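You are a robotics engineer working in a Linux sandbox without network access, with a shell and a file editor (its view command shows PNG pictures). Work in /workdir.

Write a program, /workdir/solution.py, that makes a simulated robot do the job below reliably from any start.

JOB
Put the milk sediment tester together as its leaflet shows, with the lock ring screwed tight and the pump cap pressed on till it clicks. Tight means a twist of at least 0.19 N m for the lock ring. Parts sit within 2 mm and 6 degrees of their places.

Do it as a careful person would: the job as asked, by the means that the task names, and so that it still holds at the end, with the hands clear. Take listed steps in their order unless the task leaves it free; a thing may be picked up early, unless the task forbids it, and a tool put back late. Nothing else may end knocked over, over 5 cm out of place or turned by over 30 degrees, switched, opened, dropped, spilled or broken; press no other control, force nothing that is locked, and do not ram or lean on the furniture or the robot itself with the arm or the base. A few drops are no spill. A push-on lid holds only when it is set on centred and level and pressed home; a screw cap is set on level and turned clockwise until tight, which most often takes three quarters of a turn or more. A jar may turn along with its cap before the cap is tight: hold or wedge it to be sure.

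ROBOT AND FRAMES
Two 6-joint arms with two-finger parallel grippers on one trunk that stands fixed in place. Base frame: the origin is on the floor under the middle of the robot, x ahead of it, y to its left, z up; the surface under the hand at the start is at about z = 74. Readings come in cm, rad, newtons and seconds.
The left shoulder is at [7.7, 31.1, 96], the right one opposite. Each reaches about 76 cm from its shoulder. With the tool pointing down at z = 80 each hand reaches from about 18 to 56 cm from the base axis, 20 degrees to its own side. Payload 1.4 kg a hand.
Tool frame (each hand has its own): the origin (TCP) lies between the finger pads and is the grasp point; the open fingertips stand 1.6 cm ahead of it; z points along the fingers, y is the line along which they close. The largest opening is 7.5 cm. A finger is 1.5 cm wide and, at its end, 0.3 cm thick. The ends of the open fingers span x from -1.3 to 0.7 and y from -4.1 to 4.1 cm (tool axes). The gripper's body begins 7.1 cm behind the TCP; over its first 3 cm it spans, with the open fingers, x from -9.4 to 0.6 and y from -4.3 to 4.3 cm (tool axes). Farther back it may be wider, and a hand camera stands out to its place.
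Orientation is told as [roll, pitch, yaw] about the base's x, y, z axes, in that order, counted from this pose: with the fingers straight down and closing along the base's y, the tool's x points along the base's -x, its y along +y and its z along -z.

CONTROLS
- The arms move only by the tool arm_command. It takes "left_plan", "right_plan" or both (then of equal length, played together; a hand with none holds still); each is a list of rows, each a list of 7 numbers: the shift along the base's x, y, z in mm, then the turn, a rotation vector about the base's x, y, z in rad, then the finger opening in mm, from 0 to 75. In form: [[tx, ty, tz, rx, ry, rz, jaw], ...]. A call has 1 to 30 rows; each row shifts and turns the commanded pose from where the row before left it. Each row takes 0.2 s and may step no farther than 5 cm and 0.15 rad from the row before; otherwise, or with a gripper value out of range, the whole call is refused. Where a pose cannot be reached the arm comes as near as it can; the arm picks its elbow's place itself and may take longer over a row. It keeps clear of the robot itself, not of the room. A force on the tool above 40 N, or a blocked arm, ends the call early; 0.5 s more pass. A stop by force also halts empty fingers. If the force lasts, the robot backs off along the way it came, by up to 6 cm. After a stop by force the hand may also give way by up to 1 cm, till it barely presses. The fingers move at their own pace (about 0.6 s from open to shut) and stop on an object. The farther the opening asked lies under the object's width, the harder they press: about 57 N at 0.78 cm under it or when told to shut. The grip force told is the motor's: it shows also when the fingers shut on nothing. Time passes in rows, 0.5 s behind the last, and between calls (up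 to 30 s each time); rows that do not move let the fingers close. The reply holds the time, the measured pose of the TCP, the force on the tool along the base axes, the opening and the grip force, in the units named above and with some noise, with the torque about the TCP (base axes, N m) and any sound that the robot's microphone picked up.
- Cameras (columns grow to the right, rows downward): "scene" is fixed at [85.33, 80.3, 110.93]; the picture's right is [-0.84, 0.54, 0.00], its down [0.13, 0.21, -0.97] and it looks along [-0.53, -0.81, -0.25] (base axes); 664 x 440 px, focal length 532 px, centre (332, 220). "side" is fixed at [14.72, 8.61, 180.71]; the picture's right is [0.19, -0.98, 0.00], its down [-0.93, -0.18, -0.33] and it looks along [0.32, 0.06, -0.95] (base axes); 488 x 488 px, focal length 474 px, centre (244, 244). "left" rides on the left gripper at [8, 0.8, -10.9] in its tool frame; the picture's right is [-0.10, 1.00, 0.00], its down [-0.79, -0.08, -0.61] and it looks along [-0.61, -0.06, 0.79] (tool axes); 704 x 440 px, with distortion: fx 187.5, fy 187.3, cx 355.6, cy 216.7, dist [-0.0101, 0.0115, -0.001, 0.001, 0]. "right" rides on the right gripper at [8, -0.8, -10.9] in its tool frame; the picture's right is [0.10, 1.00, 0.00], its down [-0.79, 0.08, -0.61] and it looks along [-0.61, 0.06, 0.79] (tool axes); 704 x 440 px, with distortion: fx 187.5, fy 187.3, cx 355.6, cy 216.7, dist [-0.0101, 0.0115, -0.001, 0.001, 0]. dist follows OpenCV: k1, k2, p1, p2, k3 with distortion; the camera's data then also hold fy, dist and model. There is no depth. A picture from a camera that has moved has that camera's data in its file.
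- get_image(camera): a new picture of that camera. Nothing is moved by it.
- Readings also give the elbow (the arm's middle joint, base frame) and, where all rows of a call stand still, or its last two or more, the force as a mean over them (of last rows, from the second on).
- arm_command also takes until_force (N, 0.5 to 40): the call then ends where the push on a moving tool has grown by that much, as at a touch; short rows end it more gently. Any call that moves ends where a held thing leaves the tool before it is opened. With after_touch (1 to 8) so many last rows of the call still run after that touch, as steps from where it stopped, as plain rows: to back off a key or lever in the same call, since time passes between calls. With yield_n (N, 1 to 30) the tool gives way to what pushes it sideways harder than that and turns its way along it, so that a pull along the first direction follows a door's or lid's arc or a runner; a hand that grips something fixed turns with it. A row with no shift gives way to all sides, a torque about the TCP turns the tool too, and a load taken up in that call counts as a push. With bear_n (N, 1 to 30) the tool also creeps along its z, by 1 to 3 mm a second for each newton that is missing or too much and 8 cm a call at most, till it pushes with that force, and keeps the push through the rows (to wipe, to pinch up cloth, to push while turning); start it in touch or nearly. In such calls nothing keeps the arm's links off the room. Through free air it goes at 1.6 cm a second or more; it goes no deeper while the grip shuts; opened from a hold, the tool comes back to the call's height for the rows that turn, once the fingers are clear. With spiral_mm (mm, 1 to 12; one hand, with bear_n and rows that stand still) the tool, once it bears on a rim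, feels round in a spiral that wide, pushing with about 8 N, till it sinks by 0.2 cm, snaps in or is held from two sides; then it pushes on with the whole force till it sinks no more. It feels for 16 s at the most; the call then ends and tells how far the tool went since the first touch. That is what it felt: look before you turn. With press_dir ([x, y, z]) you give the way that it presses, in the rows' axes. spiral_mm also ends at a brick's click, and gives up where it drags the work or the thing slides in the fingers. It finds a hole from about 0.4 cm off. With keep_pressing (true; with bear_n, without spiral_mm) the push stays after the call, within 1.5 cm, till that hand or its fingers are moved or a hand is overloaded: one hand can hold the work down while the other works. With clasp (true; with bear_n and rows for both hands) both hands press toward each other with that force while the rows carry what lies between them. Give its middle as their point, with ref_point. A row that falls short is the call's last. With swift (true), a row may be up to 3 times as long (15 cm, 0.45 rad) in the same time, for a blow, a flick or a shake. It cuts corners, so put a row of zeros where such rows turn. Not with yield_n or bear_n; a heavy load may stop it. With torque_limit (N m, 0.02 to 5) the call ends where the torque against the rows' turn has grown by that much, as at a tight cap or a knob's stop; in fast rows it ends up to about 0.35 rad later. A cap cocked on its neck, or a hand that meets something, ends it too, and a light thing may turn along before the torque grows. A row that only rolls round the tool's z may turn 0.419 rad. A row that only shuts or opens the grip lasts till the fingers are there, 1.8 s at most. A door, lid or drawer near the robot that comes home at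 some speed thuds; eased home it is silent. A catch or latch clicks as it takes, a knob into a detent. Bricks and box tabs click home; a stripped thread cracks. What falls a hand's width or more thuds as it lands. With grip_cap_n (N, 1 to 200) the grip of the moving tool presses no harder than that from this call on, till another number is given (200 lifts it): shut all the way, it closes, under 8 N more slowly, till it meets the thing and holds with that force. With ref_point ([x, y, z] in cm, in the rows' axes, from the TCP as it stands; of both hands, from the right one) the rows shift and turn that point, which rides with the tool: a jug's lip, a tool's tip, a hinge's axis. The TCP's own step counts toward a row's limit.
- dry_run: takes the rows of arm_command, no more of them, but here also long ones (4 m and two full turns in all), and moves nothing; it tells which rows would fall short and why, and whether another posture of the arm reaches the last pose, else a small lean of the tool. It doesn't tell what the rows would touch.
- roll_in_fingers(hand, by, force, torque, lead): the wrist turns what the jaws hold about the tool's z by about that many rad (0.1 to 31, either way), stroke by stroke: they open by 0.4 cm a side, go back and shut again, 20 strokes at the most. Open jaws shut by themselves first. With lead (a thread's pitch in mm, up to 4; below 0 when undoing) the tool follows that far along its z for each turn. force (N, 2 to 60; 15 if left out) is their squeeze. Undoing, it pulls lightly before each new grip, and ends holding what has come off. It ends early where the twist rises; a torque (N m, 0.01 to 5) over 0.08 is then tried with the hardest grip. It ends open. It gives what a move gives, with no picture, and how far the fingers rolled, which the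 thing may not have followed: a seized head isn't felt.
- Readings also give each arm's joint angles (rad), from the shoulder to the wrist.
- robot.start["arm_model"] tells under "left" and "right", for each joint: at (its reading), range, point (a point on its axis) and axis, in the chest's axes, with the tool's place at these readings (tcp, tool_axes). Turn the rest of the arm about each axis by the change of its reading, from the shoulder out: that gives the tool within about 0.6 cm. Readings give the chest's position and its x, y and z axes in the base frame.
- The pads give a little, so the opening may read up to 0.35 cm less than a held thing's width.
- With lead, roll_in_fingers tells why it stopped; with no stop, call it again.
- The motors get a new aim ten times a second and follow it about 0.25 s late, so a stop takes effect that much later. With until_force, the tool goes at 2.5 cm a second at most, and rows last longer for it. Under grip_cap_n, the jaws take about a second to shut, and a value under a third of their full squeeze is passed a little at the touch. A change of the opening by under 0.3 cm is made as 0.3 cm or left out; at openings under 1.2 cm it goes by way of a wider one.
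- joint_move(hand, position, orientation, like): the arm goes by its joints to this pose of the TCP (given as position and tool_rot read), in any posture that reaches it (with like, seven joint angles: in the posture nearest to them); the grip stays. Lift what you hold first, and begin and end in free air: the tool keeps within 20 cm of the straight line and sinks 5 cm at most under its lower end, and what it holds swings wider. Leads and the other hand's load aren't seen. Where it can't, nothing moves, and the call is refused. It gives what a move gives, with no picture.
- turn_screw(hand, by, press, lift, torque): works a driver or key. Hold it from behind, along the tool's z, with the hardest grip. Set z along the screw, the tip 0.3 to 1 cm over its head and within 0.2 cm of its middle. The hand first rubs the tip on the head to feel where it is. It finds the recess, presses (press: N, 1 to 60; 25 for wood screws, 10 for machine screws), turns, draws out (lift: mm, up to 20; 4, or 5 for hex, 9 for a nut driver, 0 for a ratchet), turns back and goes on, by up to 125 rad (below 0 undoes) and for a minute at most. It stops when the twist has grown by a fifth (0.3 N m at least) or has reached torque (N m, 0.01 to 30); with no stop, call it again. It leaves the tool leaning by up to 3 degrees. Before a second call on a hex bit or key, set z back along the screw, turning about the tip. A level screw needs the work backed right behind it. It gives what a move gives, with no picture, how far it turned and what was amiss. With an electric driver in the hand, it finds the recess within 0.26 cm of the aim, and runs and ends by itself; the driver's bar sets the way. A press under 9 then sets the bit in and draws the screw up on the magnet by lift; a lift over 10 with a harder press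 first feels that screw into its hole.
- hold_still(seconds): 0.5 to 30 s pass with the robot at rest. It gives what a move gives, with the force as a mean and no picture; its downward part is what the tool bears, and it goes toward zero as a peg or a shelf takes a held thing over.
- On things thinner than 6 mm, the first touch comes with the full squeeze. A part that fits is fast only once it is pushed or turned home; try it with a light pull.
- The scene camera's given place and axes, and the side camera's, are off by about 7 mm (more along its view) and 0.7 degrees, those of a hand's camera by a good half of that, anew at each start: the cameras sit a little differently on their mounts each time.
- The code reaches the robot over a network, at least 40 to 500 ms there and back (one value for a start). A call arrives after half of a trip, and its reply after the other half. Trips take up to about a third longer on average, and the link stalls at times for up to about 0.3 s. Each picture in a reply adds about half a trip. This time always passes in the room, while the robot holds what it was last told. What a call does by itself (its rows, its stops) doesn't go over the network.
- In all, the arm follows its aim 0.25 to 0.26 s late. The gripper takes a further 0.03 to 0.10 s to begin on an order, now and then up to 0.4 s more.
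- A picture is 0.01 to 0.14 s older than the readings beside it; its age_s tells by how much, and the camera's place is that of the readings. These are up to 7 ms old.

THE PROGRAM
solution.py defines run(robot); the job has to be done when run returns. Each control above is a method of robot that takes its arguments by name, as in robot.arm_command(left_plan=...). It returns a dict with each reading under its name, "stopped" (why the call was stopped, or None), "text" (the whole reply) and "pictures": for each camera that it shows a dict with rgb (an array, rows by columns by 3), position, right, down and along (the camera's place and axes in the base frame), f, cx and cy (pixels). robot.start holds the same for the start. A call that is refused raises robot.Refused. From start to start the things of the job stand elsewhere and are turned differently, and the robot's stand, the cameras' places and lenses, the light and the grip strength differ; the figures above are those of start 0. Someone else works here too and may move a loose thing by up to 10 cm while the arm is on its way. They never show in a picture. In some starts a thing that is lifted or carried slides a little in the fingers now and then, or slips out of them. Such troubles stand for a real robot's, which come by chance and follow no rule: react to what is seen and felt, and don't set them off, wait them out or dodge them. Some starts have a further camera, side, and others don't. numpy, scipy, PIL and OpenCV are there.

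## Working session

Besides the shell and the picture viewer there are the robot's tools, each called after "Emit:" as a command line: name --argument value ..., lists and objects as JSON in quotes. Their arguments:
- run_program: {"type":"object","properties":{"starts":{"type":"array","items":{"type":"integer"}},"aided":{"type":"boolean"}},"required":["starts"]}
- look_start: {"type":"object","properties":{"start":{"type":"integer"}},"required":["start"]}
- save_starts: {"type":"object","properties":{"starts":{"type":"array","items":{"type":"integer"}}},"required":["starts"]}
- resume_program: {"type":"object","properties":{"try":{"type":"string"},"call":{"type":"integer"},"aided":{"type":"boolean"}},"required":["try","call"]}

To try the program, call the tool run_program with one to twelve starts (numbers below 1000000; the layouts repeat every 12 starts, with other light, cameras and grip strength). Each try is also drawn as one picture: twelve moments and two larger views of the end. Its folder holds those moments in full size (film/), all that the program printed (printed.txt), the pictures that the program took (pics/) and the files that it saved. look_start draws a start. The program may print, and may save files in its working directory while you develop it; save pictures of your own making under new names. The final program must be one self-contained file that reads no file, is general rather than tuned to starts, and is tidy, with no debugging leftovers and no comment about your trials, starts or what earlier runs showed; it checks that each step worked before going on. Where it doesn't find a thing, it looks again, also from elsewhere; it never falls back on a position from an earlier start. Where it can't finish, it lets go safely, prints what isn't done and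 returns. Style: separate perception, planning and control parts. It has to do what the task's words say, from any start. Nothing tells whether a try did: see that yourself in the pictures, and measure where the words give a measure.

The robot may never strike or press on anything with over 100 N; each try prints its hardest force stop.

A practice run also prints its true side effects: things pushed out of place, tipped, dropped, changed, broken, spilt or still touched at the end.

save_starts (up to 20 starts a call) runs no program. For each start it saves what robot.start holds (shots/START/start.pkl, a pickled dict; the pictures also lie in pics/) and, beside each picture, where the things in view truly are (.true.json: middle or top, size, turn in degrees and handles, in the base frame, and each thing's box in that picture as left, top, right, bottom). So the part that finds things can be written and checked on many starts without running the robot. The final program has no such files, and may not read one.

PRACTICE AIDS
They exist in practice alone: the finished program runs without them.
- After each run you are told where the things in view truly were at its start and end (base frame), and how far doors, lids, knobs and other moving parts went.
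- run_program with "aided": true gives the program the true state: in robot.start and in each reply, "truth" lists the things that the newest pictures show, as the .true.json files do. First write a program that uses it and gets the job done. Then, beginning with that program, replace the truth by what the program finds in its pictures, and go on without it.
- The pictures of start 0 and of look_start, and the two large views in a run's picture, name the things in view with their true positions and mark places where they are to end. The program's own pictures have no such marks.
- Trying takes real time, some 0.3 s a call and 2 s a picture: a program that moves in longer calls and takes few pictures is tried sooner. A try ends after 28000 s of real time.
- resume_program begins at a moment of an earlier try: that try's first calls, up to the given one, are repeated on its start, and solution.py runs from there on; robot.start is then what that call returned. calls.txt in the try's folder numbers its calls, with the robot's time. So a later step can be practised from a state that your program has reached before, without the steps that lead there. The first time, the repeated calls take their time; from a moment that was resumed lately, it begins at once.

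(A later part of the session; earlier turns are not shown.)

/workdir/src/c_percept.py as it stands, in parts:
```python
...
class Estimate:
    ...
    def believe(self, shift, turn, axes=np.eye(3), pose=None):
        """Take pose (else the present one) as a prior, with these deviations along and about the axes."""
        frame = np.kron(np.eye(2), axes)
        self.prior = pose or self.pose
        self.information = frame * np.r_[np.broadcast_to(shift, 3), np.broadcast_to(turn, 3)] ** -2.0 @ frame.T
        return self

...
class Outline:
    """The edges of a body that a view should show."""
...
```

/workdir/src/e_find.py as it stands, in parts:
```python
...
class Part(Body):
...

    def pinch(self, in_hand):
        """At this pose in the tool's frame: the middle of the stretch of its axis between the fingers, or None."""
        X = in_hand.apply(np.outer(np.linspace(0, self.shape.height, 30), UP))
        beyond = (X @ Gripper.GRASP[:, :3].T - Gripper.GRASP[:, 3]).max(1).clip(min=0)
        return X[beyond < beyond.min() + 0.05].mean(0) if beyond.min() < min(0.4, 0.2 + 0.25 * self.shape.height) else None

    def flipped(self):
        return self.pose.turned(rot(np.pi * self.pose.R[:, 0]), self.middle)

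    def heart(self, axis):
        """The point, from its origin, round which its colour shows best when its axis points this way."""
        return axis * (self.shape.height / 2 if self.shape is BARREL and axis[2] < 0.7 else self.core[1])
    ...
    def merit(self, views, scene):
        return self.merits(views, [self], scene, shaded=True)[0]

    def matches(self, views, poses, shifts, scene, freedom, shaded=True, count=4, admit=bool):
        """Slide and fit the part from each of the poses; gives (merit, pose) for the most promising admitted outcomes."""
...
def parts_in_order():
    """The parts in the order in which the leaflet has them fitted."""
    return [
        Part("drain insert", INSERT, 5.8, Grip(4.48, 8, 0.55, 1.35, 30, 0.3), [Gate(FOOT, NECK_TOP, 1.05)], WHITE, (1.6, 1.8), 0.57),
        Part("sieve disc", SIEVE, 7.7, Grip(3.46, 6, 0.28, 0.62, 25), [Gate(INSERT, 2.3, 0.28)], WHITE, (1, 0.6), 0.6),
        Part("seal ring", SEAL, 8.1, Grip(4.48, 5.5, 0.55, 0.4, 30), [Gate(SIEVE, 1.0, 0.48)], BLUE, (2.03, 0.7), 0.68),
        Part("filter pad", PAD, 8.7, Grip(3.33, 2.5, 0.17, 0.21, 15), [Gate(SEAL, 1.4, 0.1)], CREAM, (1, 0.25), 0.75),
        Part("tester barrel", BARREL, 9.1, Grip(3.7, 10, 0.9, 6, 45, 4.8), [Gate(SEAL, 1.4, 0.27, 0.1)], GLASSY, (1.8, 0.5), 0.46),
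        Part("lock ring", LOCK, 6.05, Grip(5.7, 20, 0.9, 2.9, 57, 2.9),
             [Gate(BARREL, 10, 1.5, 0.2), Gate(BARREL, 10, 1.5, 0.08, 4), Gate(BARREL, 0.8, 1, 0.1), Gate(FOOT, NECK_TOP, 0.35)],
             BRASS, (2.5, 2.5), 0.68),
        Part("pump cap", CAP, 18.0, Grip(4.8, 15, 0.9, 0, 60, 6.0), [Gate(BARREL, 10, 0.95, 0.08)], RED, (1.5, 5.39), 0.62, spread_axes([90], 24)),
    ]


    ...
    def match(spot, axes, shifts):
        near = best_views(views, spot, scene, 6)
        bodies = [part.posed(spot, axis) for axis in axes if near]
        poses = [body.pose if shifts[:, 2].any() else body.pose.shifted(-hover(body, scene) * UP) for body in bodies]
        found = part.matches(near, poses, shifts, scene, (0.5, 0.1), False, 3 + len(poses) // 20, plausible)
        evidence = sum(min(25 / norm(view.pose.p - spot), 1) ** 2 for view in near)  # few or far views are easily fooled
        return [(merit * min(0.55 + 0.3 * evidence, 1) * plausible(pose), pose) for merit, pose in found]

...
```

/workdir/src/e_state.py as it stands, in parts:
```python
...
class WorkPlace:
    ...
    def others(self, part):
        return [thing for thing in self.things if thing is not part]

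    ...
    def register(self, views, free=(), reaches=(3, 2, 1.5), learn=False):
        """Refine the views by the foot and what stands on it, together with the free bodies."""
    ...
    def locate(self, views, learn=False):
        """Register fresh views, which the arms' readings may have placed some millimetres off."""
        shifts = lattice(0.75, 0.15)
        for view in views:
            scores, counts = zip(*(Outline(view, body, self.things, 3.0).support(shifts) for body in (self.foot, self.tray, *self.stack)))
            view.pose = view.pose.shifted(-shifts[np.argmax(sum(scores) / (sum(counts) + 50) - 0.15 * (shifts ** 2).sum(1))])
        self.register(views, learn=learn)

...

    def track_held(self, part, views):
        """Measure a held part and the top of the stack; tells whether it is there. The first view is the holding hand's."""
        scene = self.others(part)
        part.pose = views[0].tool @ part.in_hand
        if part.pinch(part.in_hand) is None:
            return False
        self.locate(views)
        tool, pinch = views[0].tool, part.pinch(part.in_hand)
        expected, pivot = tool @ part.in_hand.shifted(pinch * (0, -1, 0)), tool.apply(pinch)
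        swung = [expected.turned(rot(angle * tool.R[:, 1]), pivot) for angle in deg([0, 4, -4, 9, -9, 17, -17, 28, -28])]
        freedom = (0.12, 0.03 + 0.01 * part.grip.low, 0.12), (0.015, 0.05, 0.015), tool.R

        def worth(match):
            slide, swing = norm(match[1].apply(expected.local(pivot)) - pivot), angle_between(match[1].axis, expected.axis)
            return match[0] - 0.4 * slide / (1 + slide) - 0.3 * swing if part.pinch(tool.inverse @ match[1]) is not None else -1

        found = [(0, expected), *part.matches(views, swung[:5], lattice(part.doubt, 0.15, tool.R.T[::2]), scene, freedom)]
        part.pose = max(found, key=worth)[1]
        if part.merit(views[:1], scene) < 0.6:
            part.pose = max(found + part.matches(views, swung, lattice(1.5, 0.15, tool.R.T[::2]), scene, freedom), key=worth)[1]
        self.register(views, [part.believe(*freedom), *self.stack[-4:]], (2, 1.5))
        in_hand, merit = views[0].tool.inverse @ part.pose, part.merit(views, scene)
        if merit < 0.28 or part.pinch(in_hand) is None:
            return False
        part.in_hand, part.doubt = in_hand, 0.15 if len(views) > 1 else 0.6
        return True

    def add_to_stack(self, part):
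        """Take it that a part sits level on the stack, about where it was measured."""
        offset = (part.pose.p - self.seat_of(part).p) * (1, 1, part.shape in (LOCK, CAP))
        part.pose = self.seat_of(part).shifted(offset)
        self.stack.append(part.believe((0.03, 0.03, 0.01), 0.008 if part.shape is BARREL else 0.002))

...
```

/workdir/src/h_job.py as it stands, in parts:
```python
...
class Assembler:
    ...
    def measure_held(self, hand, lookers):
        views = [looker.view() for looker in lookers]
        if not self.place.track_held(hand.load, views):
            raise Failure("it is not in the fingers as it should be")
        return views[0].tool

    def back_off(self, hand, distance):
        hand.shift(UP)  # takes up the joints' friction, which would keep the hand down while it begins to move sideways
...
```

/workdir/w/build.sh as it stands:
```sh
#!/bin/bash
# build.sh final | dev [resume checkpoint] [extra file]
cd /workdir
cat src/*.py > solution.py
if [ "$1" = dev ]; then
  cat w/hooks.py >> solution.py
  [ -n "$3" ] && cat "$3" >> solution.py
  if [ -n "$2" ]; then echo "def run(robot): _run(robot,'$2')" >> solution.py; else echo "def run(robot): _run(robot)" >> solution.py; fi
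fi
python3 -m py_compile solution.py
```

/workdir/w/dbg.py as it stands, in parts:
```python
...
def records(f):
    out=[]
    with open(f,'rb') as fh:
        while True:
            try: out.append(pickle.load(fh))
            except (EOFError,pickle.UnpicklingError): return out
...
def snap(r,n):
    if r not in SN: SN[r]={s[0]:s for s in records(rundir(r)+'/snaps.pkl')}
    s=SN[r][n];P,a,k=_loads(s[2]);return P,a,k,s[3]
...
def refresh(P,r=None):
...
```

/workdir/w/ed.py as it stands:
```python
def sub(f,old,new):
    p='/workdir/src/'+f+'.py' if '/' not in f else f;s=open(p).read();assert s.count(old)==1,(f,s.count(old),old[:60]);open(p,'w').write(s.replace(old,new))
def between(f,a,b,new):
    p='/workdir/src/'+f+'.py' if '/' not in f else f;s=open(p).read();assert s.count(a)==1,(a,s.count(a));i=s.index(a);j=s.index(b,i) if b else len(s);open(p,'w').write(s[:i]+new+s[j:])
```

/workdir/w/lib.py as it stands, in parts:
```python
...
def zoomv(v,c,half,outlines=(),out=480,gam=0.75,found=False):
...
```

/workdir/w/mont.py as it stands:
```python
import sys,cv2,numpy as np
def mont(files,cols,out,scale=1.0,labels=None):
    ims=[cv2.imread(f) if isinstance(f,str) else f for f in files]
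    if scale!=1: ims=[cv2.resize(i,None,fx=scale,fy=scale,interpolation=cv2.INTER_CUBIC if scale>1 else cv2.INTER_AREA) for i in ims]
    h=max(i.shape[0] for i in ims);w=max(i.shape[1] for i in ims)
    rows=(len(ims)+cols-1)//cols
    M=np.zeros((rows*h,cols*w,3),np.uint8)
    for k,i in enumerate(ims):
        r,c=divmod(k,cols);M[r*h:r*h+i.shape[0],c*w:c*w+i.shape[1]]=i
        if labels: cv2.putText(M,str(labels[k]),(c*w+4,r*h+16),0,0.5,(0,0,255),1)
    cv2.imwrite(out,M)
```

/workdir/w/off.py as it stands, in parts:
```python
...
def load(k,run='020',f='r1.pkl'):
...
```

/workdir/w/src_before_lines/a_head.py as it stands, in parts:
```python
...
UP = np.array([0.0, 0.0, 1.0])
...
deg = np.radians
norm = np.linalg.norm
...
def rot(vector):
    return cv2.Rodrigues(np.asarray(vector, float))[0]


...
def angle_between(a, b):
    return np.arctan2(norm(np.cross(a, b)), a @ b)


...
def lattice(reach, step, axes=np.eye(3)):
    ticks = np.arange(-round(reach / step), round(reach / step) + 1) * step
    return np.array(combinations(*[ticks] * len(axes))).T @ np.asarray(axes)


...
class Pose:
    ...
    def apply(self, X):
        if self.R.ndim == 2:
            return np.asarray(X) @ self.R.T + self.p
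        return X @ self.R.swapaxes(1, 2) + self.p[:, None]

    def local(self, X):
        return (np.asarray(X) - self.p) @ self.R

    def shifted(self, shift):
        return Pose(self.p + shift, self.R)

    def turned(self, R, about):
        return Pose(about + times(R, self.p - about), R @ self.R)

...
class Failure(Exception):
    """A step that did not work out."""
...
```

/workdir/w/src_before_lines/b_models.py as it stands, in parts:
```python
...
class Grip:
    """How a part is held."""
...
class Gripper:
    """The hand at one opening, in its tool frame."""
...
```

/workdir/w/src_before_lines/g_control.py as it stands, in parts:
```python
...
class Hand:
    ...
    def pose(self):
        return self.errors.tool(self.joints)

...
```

View /workdir/w/b.png

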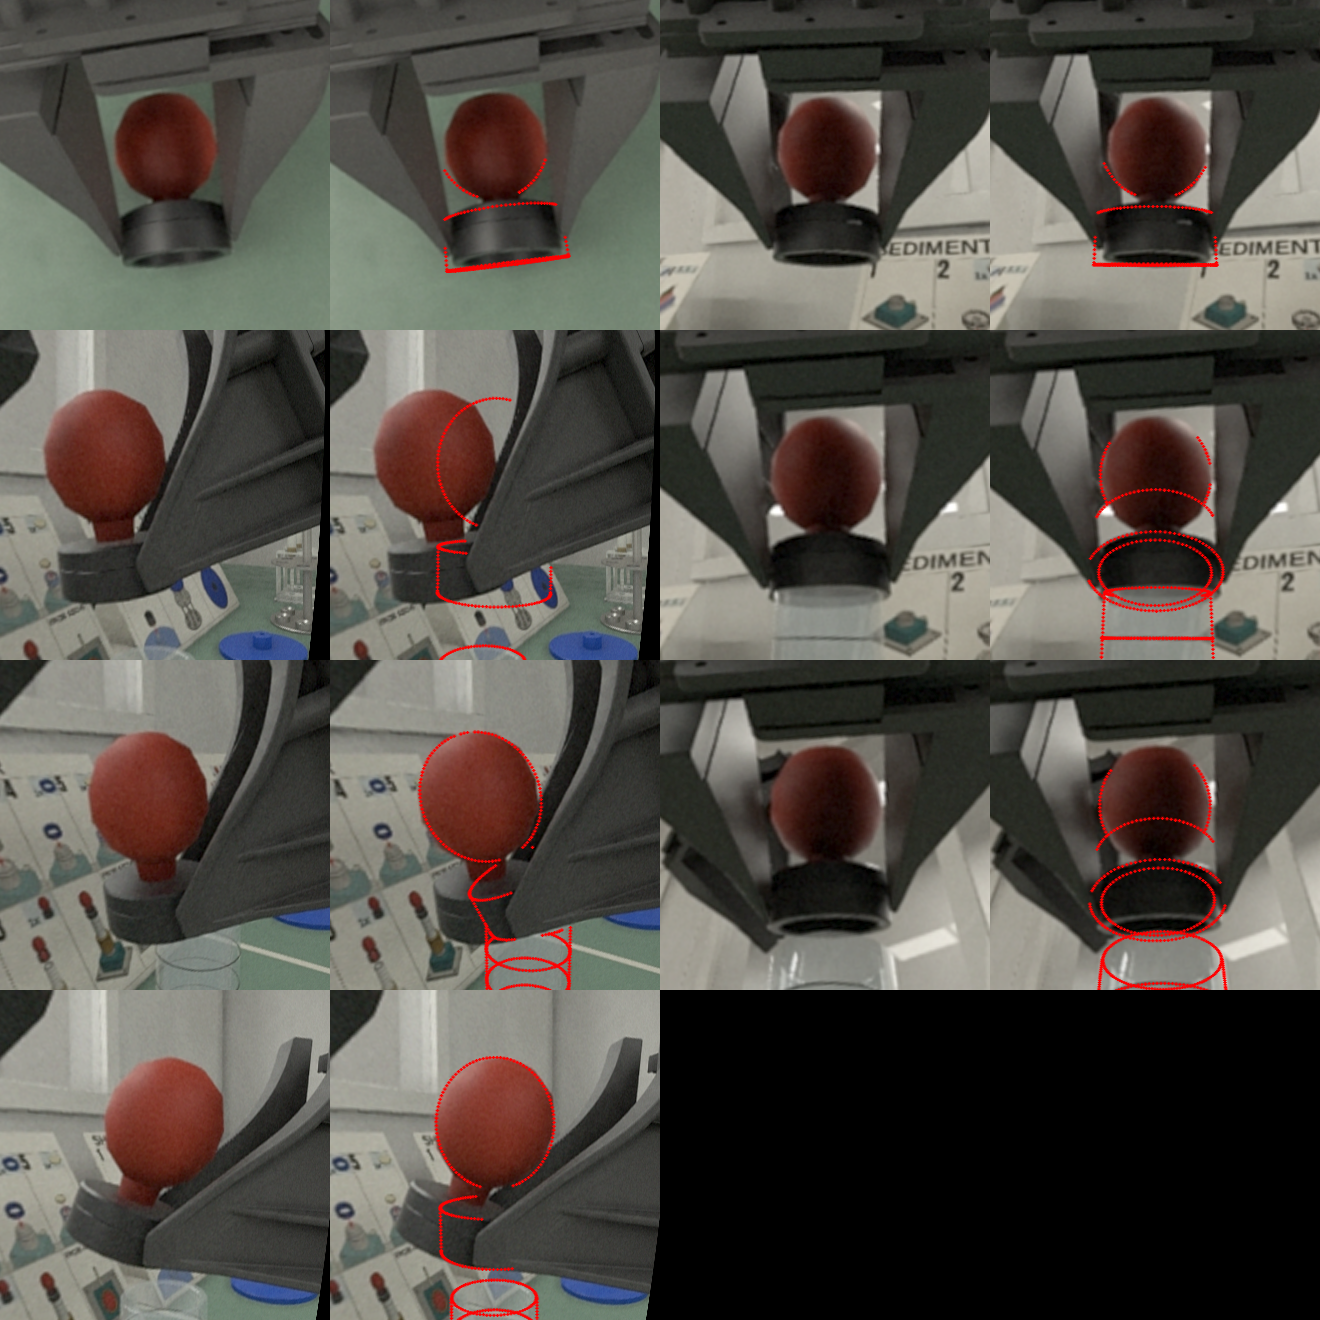

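```bash
cd /workdir/w; export OMP_NUM_THREADS=1 OPENBLAS_NUM_THREADS=1; cat > t91.py <<'E'
from dbg import *
import dbg
class U(dbg._U if hasattr(dbg,'_U') else object):
    def persistent_load(s,p):
        if p[0]=='g': return dbg.__dict__[p[1]]
        return None
import io
def margin(part):
    X = part.in_hand.apply(np.outer(np.linspace(0, part.shape.height, 30), UP))
    return -(X @ Gripper.GRASP[:3, :3].T - Gripper.GRASP[:3, 3]).max(1).min()
for r in sorted(glob.glob('/workdir/runs/05[46]_*')+glob.glob('/workdir/runs/046_*')):
    out=[];last=None
    for s in records(r+'/snaps.pkl'):
        if s[1]!='track_held': 
            last=None if s[1]=='track' else last
            continue
        P,a,k=U(io.BytesIO(s[2])).load();part,views=a[:2]
        key=part.name
        if key!=last: out.append([part.name[:4],s[0],[],[]]);last=key
        out[-1][2].append(margin(part));out[-1][3].append(views[0].gripper.half*2-part.grip.width if hasattr(views[0],'gripper') else 0)
    print(r[-12:],' '.join('%s#%d %.2f>%.2f/%.2f'%(n,i,m[0],min(m),min(o)) for n,i,m,o in out))
E
grep -n "class HandView" -A28 ../src/*.py | head -50; python3 t91.py
```

```text
../src/d_calib.py:56:class HandView(View):
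../src/d_calib.py-57-    """A picture from a hand's camera, posed by the arm's readings. It ties the camera to the arm."""
../src/d_calib.py-58-
../src/d_calib.py-59-    def __init__(self, picture, errors, joints, gripper, others):
../src/d_calib.py-60-        super().__init__(picture)
../src/d_calib.py-61-        self.errors, self.joints, self.gripper, self.others = errors, joints, gripper, others
../src/d_calib.py-62-        self.pose = errors.tool(joints) @ errors.mount
../src/d_calib.py-63-
../src/d_calib.py-64-    @functools.cached_property
../src/d_calib.py-65-    def features(self):
../src/d_calib.py-66-        return features(self)
../src/d_calib.py-67-
../src/d_calib.py-68-    @property
../src/d_calib.py-69-    def tool(self):
../src/d_calib.py-70-        return self.pose @ self.errors.mount.inverse
../src/d_calib.py-71-
../src/d_calib.py-72-    @property
../src/d_calib.py-73-    def blockers(self):
../src/d_calib.py-74-        return [Body(self.gripper, self.tool), *self.others]
../src/d_calib.py-75-
../src/d_calib.py-76-    def linearise(self):
../src/d_calib.py-77-        errors, q = self.errors, self.joints
../src/d_calib.py-78-        tool = errors.tool(q, False)
../src/d_calib.py-79-        camera = tool @ errors.mount
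../src/d_calib.py-80-        Jq = errors.arm.jacobian(q + errors.values[:6], camera.p - errors.base_shift @ errors.values)
../src/d_calib.py-81-        Jt = np.block([[tool.R, np.cross(tool.R.T, camera.p - tool.p).T], [np.zeros((3, 3)), tool.R]])
../src/d_calib.py-82-        J = np.c_[np.eye(6), -Jq, -(Jq * errors.arm.weight_torques(q))[:, 1:], -Jt, np.zeros((6, 3))]
../src/d_calib.py-83-        J[:3, 6:] -= errors.base_shift
../src/d_calib.py-84-        W = np.linalg.inv((Jq * errors.PLAY ** 2) @ Jq.T + np.diag(np.repeat([0.025, 0.0006], 3) ** 2))
046_start225 drai#14 0.68>0.42/-0.10 drai#29 0.65>0.50/-0.02 siev#39 0.20>0.13/-0.07 siev#49 0.12>-0.22/-0.07 seal#58 0.67>0.67/-0.03 filt#70 0.04>-0.07/0.00 test#79 0.84>0.84/-0.04 lock#89 0.73>0.71/-0.12 pump#107 0.89>0.89/-0.08
046_start226 drai#13 0.79>0.79/-0.03 drai#24 0.74>0.59/-0.10 drai#33 0.64>0.60/-0.03 siev#42 0.34>0.28/-0.06 seal#65 0.65>0.48/-0.15 filt#81 0.11>0.11/0.00 test#89 0.69>0.69/0.00 test#127 1.12>1.12/0.30
046_start227 drai#13 0.66>0.48/-0.07 siev#23 0.27>0.27/-0.06 seal#31 0.55>0.55/-0.15 filt#48 0.06>-0.08/-0.05
046_start228 drai#12 0.66>0.43/-0.06 siev#21 0.26>0.16/-0.08 seal#30 0.67>0.59/-0.07 filt#38 0.05>0.05/-0.03 test#46 0.84>0.84/0.06 lock#54 0.91>0.83/-0.04 pump#71 0.85>0.85/-0.05
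046_start229 drai#16 0.60>0.59/-0.09 siev#24 0.22>0.22/-0.05 siev#34 0.30>0.28/-0.05 seal#42 0.65>0.58/-0.16 filt#50 0.04>0.03/-0.04 test#59 0.86>0.86/-0.05 lock#69 0.83>0.77/-0.08 pump#87 0.71>0.71/-0.02 pump#94 0.81>0.81/-0.07
046_start230 drai#12 0.58>0.46/-0.02 siev#26 0.19>0.08/-0.06 seal#34 0.61>0.61/-0.09 filt#43 0.07>-0.21/0.00 test#52 0.85>0.85/0.06 lock#62 0.88>0.83/-0.02 pump#79 0.75>0.75/-0.08
046_start231 drai#12 0.64>0.44/-0.03 siev#21 0.30>0.23/-0.06 seal#30 0.66>0.55/-0.10 filt#39 -0.05>-0.05/-0.03 test#47 0.90>0.89/0.05 lock#55 0.92>0.92/0.05 pump#72 0.85>0.83/-0.02
046_start232 drai#12 0.60>0.54/-0.05 siev#25 0.22>0.02/-0.08 seal#33 0.64>0.46/-0.02 filt#45 0.01>-0.01/0.00 test#63 0.82>0.82/0.03 lock#74 0.83>0.78/-0.07 pump#93 0.62>0.57/0.00 pump#101 0.84>0.84/-0.06 pump#107 0.89>0.81/-0.06 pump#113 0.77>0.77/-0.06
046_start233 drai#18 0.66>0.66/-0.03 siev#27 0.20>0.02/-0.07 seal#35 0.72>0.59/-0.03 filt#47 0.09>0.09/-0.02 test#58 0.90>0.90/0.01 lock#70 0.92>0.64/-0.04 pump#88 0.83>0.81/-0.04
046_start235 drai#12 0.57>0.20/-0.06 siev#21 0.31>0.31/-0.08 seal#30 0.55>0.55/-0.16 filt#39 0.03>-0.00/-0.01 filt#52 0.16>0.16/-0.02
046_start236 drai#12 0.60>0.41/-0.05 siev#22 0.16>-0.01/-0.04 seal#37 0.49>0.13/-0.04 filt#46 -0.02>-0.02/-0.02 test#60 0.90>0.90/-0.05 lock#81 0.87>0.87/-0.03 pump#100 0.82>0.82/-0.11
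046_start237 drai#15 0.61>0.46/-0.07 siev#27 0.20>-0.02/-0.06 seal#35 0.61>0.48/-0.03 filt#53 0.00>0.00/-0.02 filt#59 -0.02>-0.03/0.01 test#68 0.86>0.86/0.02 lock#86 0.86>0.86/-0.11 pump#104 0.89>0.89/-0.05
054_start240 drai#12 0.66>0.25/-0.07 siev#21 0.31>0.26/-0.04 seal#30 0.66>0.45/-0.07 filt#41 0.15>0.06/-0.02 test#52 0.90>0.86/0.06 lock#63 0.87>0.87/0.04 lock#69 0.85>0.79/-0.08 pump#86 0.78>0.78/-0.05
054_start241 drai#12 0.75>0.58/-0.05 siev#21 0.20>0.20/-0.07 seal#30 0.70>0.67/-0.18 filt#41 0.05>-0.27/-0.02 test#65 0.89>0.88/-0.02 lock#73 0.80>0.80/-0.10 pump#92 0.77>0.71/-0.02 pump#99 0.66>0.58/-0.13
054_start242 drai#12 0.56>0.46/-0.04 siev#20 0.27>0.19/-0.07 seal#30 0.63>0.63/-0.15 filt#42 0.02>0.02/-0.03 test#54 0.82>0.82/0.04 lock#66 0.89>0.89/0.02 pump#83 0.79>0.79/-0.07
054_start243 drai#17 0.59>0.34/-0.08 drai#47 0.73>0.52/-0.10 siev#59 0.19>-0.02/-0.10 seal#67 0.68>0.57/-0.15 filt#76 0.13>0.11/-0.04 test#91 0.85>0.85/0.06 test#102 0.89>0.89/-0.02 lock#111 0.89>0.89/0.06 pump#128 0.76>0.76/-0.08
054_start244 drai#12 0.68>0.30/-0.08 siev#27 0.20>0.20/-0.07 seal#35 0.60>0.34/-0.03 filt#44 0.10>0.10/0.00 test#57 0.87>0.75/0.05 lock#66 0.87>0.82/0.01 pump#83 0.61>0.61/0.13 pump#90 0.83>0.83/-0.07
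054_start245 drai#16 0.73>0.73/-0.02 siev#24 0.26>0.08/-0.07 seal#33 0.54>0.34/-0.02 filt#41 0.04>0.04/0.00 test#51 0.82>0.71/0.00 lock#60 0.87>0.75/-0.04 pump#79 0.85>0.84/-0.05
054_start247 drai#12 0.63>0.48/-0.04 siev#21 0.31>0.27/-0.06 seal#30 0.71>0.67/-0.15 filt#39 0.08>0.08/-0.04 test#55 0.85>0.85/0.04 lock#65 0.88>0.88/0.07 lock#70 0.92>0.92/0.04 pump#87 0.73>0.73/0.01 pump#95 0.85>0.83/-0.06
054_start248 drai#12 0.57>0.33/-0.06 siev#22 0.27>0.09/-0.06 seal#32 0.67>0.62/-0.03 filt#41 0.10>0.02/0.00 test#50 0.89>0.89/-0.03 lock#65 0.86>0.73/-0.12 pump#83 0.90>0.90/-0.04 pump#88 0.86>0.63/-0.04
054_start249 drai#14 0.57>0.50/-0.06 siev#22 0.21>0.13/-0.06 seal#31 0.63>0.56/-0.03 filt#43 0.02>-0.02/-0.03 test#61 0.83>0.83/0.00 test#66 0.91>0.91/-0.03 lock#77 0.94>0.86/0.05 pump#98 0.86>0.85/-0.10
054_start250 drai#14 0.65>0.45/-0.01 siev#23 0.26>0.20/-0.07 seal#31 0.60>0.60/-0.08 filt#40 0.05>-0.01/-0.01 test#51 0.80>0.79/0.02 lock#60 0.89>0.80/0.06 pump#78 0.86>0.86/-0.07
054_start251 drai#12 0.67>0.48/-0.06 siev#21 0.27>0.27/-0.06 siev#26 0.14>0.06/-0.09 seal#34 0.74>0.70/-0.13 filt#45 0.01>0.01/-0.03 test#58 0.80>0.77/0.04 lock#68 0.93>0.84/0.05 lock#77 0.79>0.74/0.05 lock#120 0.86>0.86/-0.06 lock#161 0.80>0.72/0.05 lock#206 0.83>0.80/0.05 lock#237 0.89>0.89/0.05 lock#243 0.86>0.82/0.05 lock#281 0.71>0.57/-0.09 test#317 0.79>0.79/0.07 test#325 0.17>0.13/-0.03 test#332 0.87>0.85/0.04
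056_start252 drai#12 0.79>0.64/-0.06 siev#22 0.23>-0.03/-0.09 seal#30 0.51>0.51/-0.05 filt#38 -0.05>-0.22/-0.03 test#54 0.88>0.80/0.06 lock#62 0.87>0.87/0.05 pump#79 0.88>0.85/-0.05
056_start253 drai#13 0.60>0.60/-0.06 siev#23 0.28>0.28/-0.04 seal#31 0.63>0.48/-0.15 filt#43 0.03>0.03/-0.03 test#54 0.92>0.92/-0.05 lock#63 0.89>0.89/0.00 pump#81 0.68>0.65/-0.02 pump#90 0.86>0.86/-0.05
056_start254 drai#13 0.72>0.54/-0.06 siev#21 0.16>0.16/-0.04 seal#31 0.68>0.57/-0.08 filt#40 0.02>0.02/-0.01 test#50 0.86>0.86/0.05 lock#67 0.83>0.65/0.08 pump#85 0.81>0.81/-0.10
056_start255 drai#12 0.60>0.39/-0.06 siev#20 0.27>0.27/-0.06 seal#31 0.61>0.61/-0.13 filt#42 0.08>0.08/-0.03 test#50 0.86>0.86/0.07 lock#59 0.85>0.85/0.01 pump#76 0.87>0.87/-0.14
056_start256 drai#12 0.64>0.35/-0.02 siev#27 0.29>0.29/-0.06 seal#37 0.65>0.43/-0.04 filt#49 0.16>0.06/-0.01 test#57 0.91>0.91/0.02 lock#67 0.85>0.73/0.06 pump#91 0.65>0.40/0.22 pump#99 0.73>0.53/-0.08
056_start257 drai#16 0.61>0.61/-0.02 siev#25 0.14>0.07/-0.05 seal#37 0.68>0.68/-0.04 filt#46 0.01>0.01/-0.02 test#55 0.84>0.84/0.00 lock#65 0.91>0.72/0.06 pump#84 0.85>0.54/-0.36 pump#120 0.85>0.47/-0.07
056_start259 drai#12 0.74>0.68/-0.03 siev#22 0.32>0.31/-0.07 seal#32 0.55>0.55/-0.15 filt#40 0.10>-0.02/-0.05 test#49 0.90>0.90/0.01 lock#57 0.87>0.87/0.07 pump#78 0.54>0.54/0.00 pump#84 0.82>0.82/-0.12 pump#90 0.86>0.86/-0.04 pump#95 0.93>0.93/-0.08
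056_start260 drai#14 0.63>0.33/-0.02 siev#23 0.31>0.16/-0.06 seal#32 0.53>0.53/-0.02 filt#44 0.17>0.12/-0.03 test#56 0.84>0.83/-0.04 lock#72 0.87>0.77/-0.06 pump#91 0.85>0.74/-0.08
056_start261 drai#14 0.63>0.63/-0.06 siev#22 0.10>0.07/-0.05 seal#31 0.63>0.63/-0.03 filt#42 0.11>0.06/-0.03 test#50 0.83>0.83/0.04 lock#59 0.89>0.72/0.07 pump#79 0.78>0.78/-0.04
056_start262 drai#12 0.69>0.40/-0.04 siev#21 0.28>0.28/-0.03
056_start263 drai#12 0.64>0.37/-0.07 siev#20 0.19>0.19/-0.06 seal#29 0.71>0.71/-0.14 filt#39 0.12>0.12/-0.01 test#49 0.83>0.83/0.06 lock#58 0.86>0.77/-0.11 pump#77 0.82>0.82/-0.12 pump#83 0.86>-0.39/-0.35 pump#93 0.90>0.82/-0.10
```

```bash
cd /workdir/w; export OMP_NUM_THREADS=1 OPENBLAS_NUM_THREADS=1; python3 - <<'E'
from ed import *
between('e_find','    def pinch(self, in_hand):','    def flipped(self):','''    def pinch(self, in_hand):
        """At this pose in the tool's frame: the point of its axis that is most between the fingers, and how far it is out of them."""
        X = in_hand.apply(np.outer(np.linspace(0, self.shape.height, 30), UP))
        beyond = (X @ Gripper.GRASP[:, :3].T - Gripper.GRASP[:, 3]).max(1).clip(min=0)
        return X[beyond < beyond.min() + 0.05].mean(0), beyond.min()

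    def overhang(self, opening):
        """How far its axis is out of the fingers, by their opening: once it has slid out, they close on a chord."""
        return np.sqrt(self.grip.width / 2 * max(self.grip.width - 0.15 - opening, 0))

''')
between('e_state','    def track_held(self, part, views):','    def add_to_stack','''    def track_held(self, part, views):
        """Measure a held part and the top of the stack; tells whether it is there. The first view is the holding hand's."""
        scene = self.others(part)
        part.pose = views[0].tool @ part.in_hand
        self.locate(views)
        tool, pinch, overhang = views[0].tool, part.pinch(part.in_hand)[0], part.overhang(2 * views[0].gripper.half)
        expected, pivot = tool @ part.in_hand.shifted(pinch * (0, -1, 0)), tool.apply(pinch)
        swung = [expected.turned(rot(angle * tool.R[:, 1]), pivot) for angle in deg([0, 4, -4, 9, -9, 17, -17, 28, -28])]
        freedom = (0.12, 0.03 + 0.01 * part.grip.low, 0.12), (0.015, 0.05, 0.015), tool.R

        def is_held(pose):
            return abs(part.pinch(tool.inverse @ pose)[1] - overhang) < min(0.4, 0.2 + 0.25 * part.shape.height) + 0.2 * overhang

        def worth(match):
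            slide, swing = norm(match[1].apply(expected.local(pivot)) - pivot), angle_between(match[1].axis, expected.axis)
            return match[0] - 0.4 * slide / (1 + slide) - 0.3 * swing if is_held(match[1]) else -1

        found = [(0, expected), *part.matches(views, swung[:5], lattice(part.doubt, 0.15, tool.R.T[::2]), scene, freedom)]
        part.pose = max(found, key=worth)[1]
        if part.merit(views[:1], scene) < 0.6 or not is_held(part.pose):
            found += part.matches(views, swung, lattice(1.5 + overhang, 0.15, tool.R.T[::2]), scene, freedom, admit=is_held)
            part.pose = max(found, key=worth)[1]
        self.register(views, [part.believe(*freedom), *self.stack[-4:]], (2, 1.5))
        if part.merit(views, scene) < 0.28 or not is_held(part.pose):
            return False
        part.in_hand, part.doubt = views[0].tool.inverse @ part.pose, 0.15 if len(views) > 1 else 0.6
        return True

''')
sub('h_job','''            raise Failure("it is not in the fingers as it should be")
''','''            raise Failure("it is not in the fingers as it should be")
        if hand.load.overhang(hand.opening) > 0.4:
            raise Failure("it has slid out to the fingertips")
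''')
sub('e_find','Grip(4.48, 5.5,','Grip(4.42, 5.5,')
E
cat lib.py | head -20; grep -n "pinch" ../src/*.py
cat > t92.py <<'E'
from dbg import *
ims=[]
for arg in sys.argv[1:]:
    r,ns=arg.split(':')
    for n in map(int,ns.split(',')):
        P,a,k,T=snap(r,n);part,views=a[:2];refresh(P);t=T.get(part.name)
        ok=P.track_held(part,views)
        print(r,n,part.name,ok,'merit %.2f'%part.merit(views,P.others(part)),'err',(part.middle-t['centre'])*10,'tilt %.0f/%d'%(np.degrees(angle_between(part.pose.axis,UP)),t['tilt']),'beyond %.2f over %.2f'%(part.pinch(part.in_hand)[1],part.overhang(2*views[0].gripper.half)))
        for v in views[:2]: ims.append(zoomv(v,part.middle,7,[Outline(v,part,P.things)],300))
mont(ims,min(len(ims),5),'a.png')
E
python3 t92.py 056_start257:84,85,86,92,94,112,113 056_start263:83,84,87,88 056_start256:91,92,100
```

```text
import glob,pickle,sys
sys.path.insert(0,'/workdir/w')
for _f in sorted(glob.glob('/workdir/src/*.py')): exec(compile(open(_f).read(),_f,'exec'))
from mont import mont
np.set_printoptions(precision=2,suppress=True,linewidth=200)
def zoomv(v,c,half,outlines=(),out=480,gam=0.75,found=False):
    "virtual upright pinhole view centred on c"
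    c=np.array(c,float);z=c-v.pose.p;dist=norm(z);z=z/dist;x=unit(np.cross(z,UP));V=np.array([x,np.cross(z,x),z]).T
    f=out/2/(half/dist);g=(np.arange(out)-out/2)/f
    D=np.stack([*np.meshgrid(g,g),np.ones((out,out))],-1)@V.T
    uv=v.project(v.pose.p+D*10).astype(np.float32)
    im=cv2.remap(v.rgb[:,:,::-1].copy(),uv,None,cv2.INTER_CUBIC);im=(255*(im/255.)**gam).astype(np.uint8)
    for o in outlines:
        if o.view is not v or not len(o.points): continue
        P=(o.place()[0]-v.pose.p)@V
        for a in P[:,:2]/P[:,2:]*f+out/2: cv2.circle(im,tuple(np.round(a*4).clip(-1e5,1e5).astype(int).tolist()),4,(0,0,255),-1,cv2.LINE_AA,2)
    return im
def overlay(v,outlines,k=1.4):
    im=cv2.resize(v.rgb[:,:,::-1],None,fx=k,fy=k,interpolation=cv2.INTER_CUBIC)
    for o in outlines:
../src/b_models.py:260:    GRASP = np.array([(0, 0, 1, 1.6), (1, 0, 0, 0.6), (-0.77, 0, 0.64, 1.52), (0, 1, 0, 0.4), (0, -1, 0, 0.4)])  # planes round where they pinch
../src/e_find.py:74:    def pinch(self, in_hand):
../src/e_state.py:171:        tool, pinch, overhang = views[0].tool, part.pinch(part.in_hand)[0], part.overhang(2 * views[0].gripper.half)
../src/e_state.py:172:        expected, pivot = tool @ part.in_hand.shifted(pinch * (0, -1, 0)), tool.apply(pinch)
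../src/e_state.py:177:            return abs(part.pinch(tool.inverse @ pose)[1] - overhang) < min(0.4, 0.2 + 0.25 * part.shape.height) + 0.2 * overhang
056_start257 84 pump cap True merit 1.03 err [ 0.14 -0.46 -1.02] tilt 97/97 beyond 0.78 over 0.68
056_start257 85 pump cap True merit 1.09 err [ 0.43 -0.1  -0.26] tilt 6/6 beyond 0.71 over 0.68
056_start257 86 pump cap True merit 1.06 err [ 0.31 -0.56  0.06] tilt 7/7 beyond 0.70 over 0.68
056_start257 92 pump cap True merit 1.00 err [ 0.53 -0.18 -0.42] tilt 6/6 beyond 0.74 over 0.68
056_start257 94 pump cap True merit 1.04 err [ 0.66 -0.37 -0.64] tilt 21/21 beyond 0.72 over 0.68
056_start257 112 pump cap True merit 1.06 err [ 2.38  0.5  -1.74] tilt 68/68 beyond 0.80 over 0.71
056_start257 113 pump cap True merit 1.15 err [ 1.63 -0.17 -1.01] tilt 83/82 beyond 0.78 over 0.71
056_start263 83 pump cap True merit 0.85 err [-1.42 -3.02  9.23] tilt 94/97 beyond 0.00 over 0.46
056_start263 84 pump cap True merit 1.15 err [-0.01 -0.01 -0.41] tilt 2/2 beyond 0.55 over 0.69
056_start263 87 pump cap True merit 1.06 err [ 0.44  0.07 -0.32] tilt 3/3 beyond 0.57 over 0.69
056_start263 88 pump cap True merit 1.03 err [ 0.24  0.58 -0.48] tilt 4/3 beyond 0.60 over 0.69
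056_start256 91 pump cap True merit 0.61 err [-3.51  3.27 -3.35] tilt 88/92 beyond 0.00 over 0.00
056_start256 92 pump cap True merit 1.08 err [-7.43 -0.16  2.18] tilt 96/96 beyond 0.00 over 0.00
056_start256 100 pump cap True merit 1.19 err [-5.74  1.21 -0.5 ] tilt 1/1 beyond 0.00 over 0.00
```

```bash
cd /workdir/w; export OMP_NUM_THREADS=1 OPENBLAS_NUM_THREADS=1; python3 - <<'E'
from ed import *
sub('e_state','return abs(part.pinch(tool.inverse @ pose)[1] - overhang) < min(0.4, 0.2 + 0.25 * part.shape.height) + 0.2 * overhang',
 'return -0.33 < part.pinch(tool.inverse @ pose)[1] - overhang < min(0.4, 0.2 + 0.25 * part.shape.height)')
E
python3 t92.py 056_start257:84,85,112 056_start263:83,84 056_start252:12,13,22,23,30,31,38,39,40,54,55,62,63,79,80 054_start241:41,42,43; ./build.sh dev /workdir/runs/056_start257/ck_637.pkl
```

```text
056_start257 84 pump cap True merit 1.03 err [ 0.14 -0.46 -1.02] tilt 97/97 beyond 0.78 over 0.68
056_start257 85 pump cap True merit 1.09 err [ 0.43 -0.1  -0.26] tilt 6/6 beyond 0.71 over 0.68
056_start257 112 pump cap True merit 1.05 err [ 2.24  0.47 -1.57] tilt 68/68 beyond 0.78 over 0.71
056_start263 83 pump cap True merit 1.15 err [-0.51 -1.03 -0.09] tilt 97/97 beyond 0.45 over 0.46
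056_start263 84 pump cap True merit 1.15 err [-0.01 -0.01 -0.41] tilt 2/2 beyond 0.55 over 0.69
056_start252 12 drain insert True merit 0.82 err [-0.79 -0.62 -0.08] tilt 0/0 beyond 0.00 over 0.00
056_start252 13 drain insert True merit 0.84 err [-1.2  -0.82 -0.08] tilt 1/0 beyond 0.00 over 0.00
056_start252 22 sieve disc True merit 1.14 err [-3.24 -1.17  1.59] tilt 0/1 beyond 0.00 over 0.00
056_start252 23 sieve disc True merit 0.97 err [-1.05 -1.23 -0.19] tilt 1/1 beyond 0.01 over 0.00
056_start252 30 seal ring True merit 1.10 err [ 0.51 -2.02 -0.72] tilt 1/1 beyond 0.00 over 0.00
056_start252 31 seal ring True merit 1.07 err [-0.57 -1.73 -0.52] tilt 1/1 beyond 0.00 over 0.00
056_start252 38 filter pad True merit 0.66 err [ 2.28 -2.07 -1.84] tilt 0/1 beyond 0.22 over 0.00
056_start252 39 filter pad True merit 0.63 err [-1.05 -1.79 -0.57] tilt 1/1 beyond 0.00 over 0.00
056_start252 40 filter pad True merit 0.62 err [-0.62 -1.64 -0.11] tilt 0/1 beyond 0.00 over 0.00
056_start252 54 tester barrel True merit 1.24 err [-0.35 -0.91  0.55] tilt 1/1 beyond 0.00 over 0.00
056_start252 55 tester barrel True merit 1.15 err [-0.52 -1.68  0.19] tilt 0/0 beyond 0.00 over 0.00
056_start252 62 lock ring True merit 1.07 err [1.46 0.78 1.18] tilt 1/1 beyond 0.00 over 0.00
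056_start252 63 lock ring True merit 1.00 err [-0.53 -2.28 -0.55] tilt 1/1 beyond 0.00 over 0.00
056_start252 79 pump cap True merit 1.11 err [ 1.01  0.29 -1.57] tilt 91/90 beyond 0.00 over 0.00
056_start252 80 pump cap True merit 1.07 err [ 0.74 -1.85  0.1 ] tilt 2/2 beyond 0.00 over 0.00
054_start241 41 filter pad True merit 0.72 err [-0.74  1.94 -3.09] tilt 1/0 beyond 0.27 over 0.00
054_start241 42 filter pad True merit 0.66 err [-0.86 -0.12 -0.81] tilt 1/1 beyond 0.00 over 0.00
054_start241 43 filter pad True merit 0.71 err [-1.1  -0.47 -0.1 ] tilt 1/1 beyond 0.00 over 0.00
```

Emit:
resume_program --try "056_start257" --call 637 --aided true

```text
start 257: the program ran to its end; ended at 1307 s after 120 calls; force stops 0; side effects: none; picture: runs/057_start257/film.png
truly, at the start (base frame, cm): drain insert middle [61.4, -13.3, 75.1], turned 22.0 degrees; sieve disc middle [50.4, 4.3, 76.7], turned -92.0 degrees; seal ring middle [53.7, 13.7, 74.7], turned 133.0 degrees; filter pad middle [42.8, 4.2, 76.4], turned -89.0 degrees; tester barrel middle [54.9, -35.5, 79.0], turned -140.0 degrees; lock ring middle [39.8, -15.3, 76.2], turned 7.0 degrees; pump cap middle [44.7, -28.2, 76.4], turned 99.0 degrees; test sample middle [39.0, 41.0, 78.0], turned -90.0 degrees; test sample middle [39.0, 33.5, 78.0], turned -90.0 degrees; test sample middle [39.0, 48.5, 78.0], turned -90.0 degrees; test sample middle [46.5, 41.0, 78.0], turned -90.0 degrees; test sample middle [46.5, 33.5, 78.0], turned -90.0 degrees; test sample middle [46.5, 48.5, 78.0], turned -90.0 degrees; test sample middle [54.0, 33.5, 78.0], turned -90.0 degrees; rubber stopper middle [37.8, -60.5, 75.9], turned -90.0 degrees; test sample middle [54.0, 48.5, 78.0], turned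 -90.0 degrees
truly, at the end (base frame, cm): drain insert middle [52.0, -10.0, 80.9], turned 96.0 degrees; sieve disc middle [51.9, -10.0, 82.2], turned -98.0 degrees; seal ring middle [51.9, -9.9, 82.8], turned 126.0 degrees; filter pad middle [51.9, -9.9, 82.9], turned -94.0 degrees; tester barrel middle [52.0, -9.9, 88.1], turned -106.0 degrees; lock ring middle [52.0, -10.0, 82.3], turned 6.0 degrees; pump cap middle [52.0, -9.9, 96.0], turned -145.0 degrees; test sample middle [39.0, 33.5, 78.0], turned -90.0 degrees; test sample middle [39.0, 41.0, 78.0], turned -90.0 degrees; test sample middle [46.5, 33.5, 78.0], turned -90.0 degrees; test sample middle [39.0, 48.5, 78.0], turned -90.0 degrees; test sample middle [46.5, 41.0, 78.0], turned -90.0 degrees; test sample middle [46.5, 48.5, 78.0], turned -90.0 degrees; test sample middle [54.0, 33.5, 78.0], turned -90.0 degrees; clamp knob middle [46.0, -52.5, 75.1], turned -90.0 degrees; test sample middle [54.0, 48.5, 78.0], turned -90.0 degrees
[659] pump cap: it slipped out of the fingers
[757] The tester is assembled.
[757] TRUE off drai [0 0 0] siev [-1  0  0] seal [-1  1  0] filt [-1  1  0] test [0 1 0] lock [0 0 0] pump [ 0  1 -1]
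[757] END real 100s cpu 23s stack 7
```

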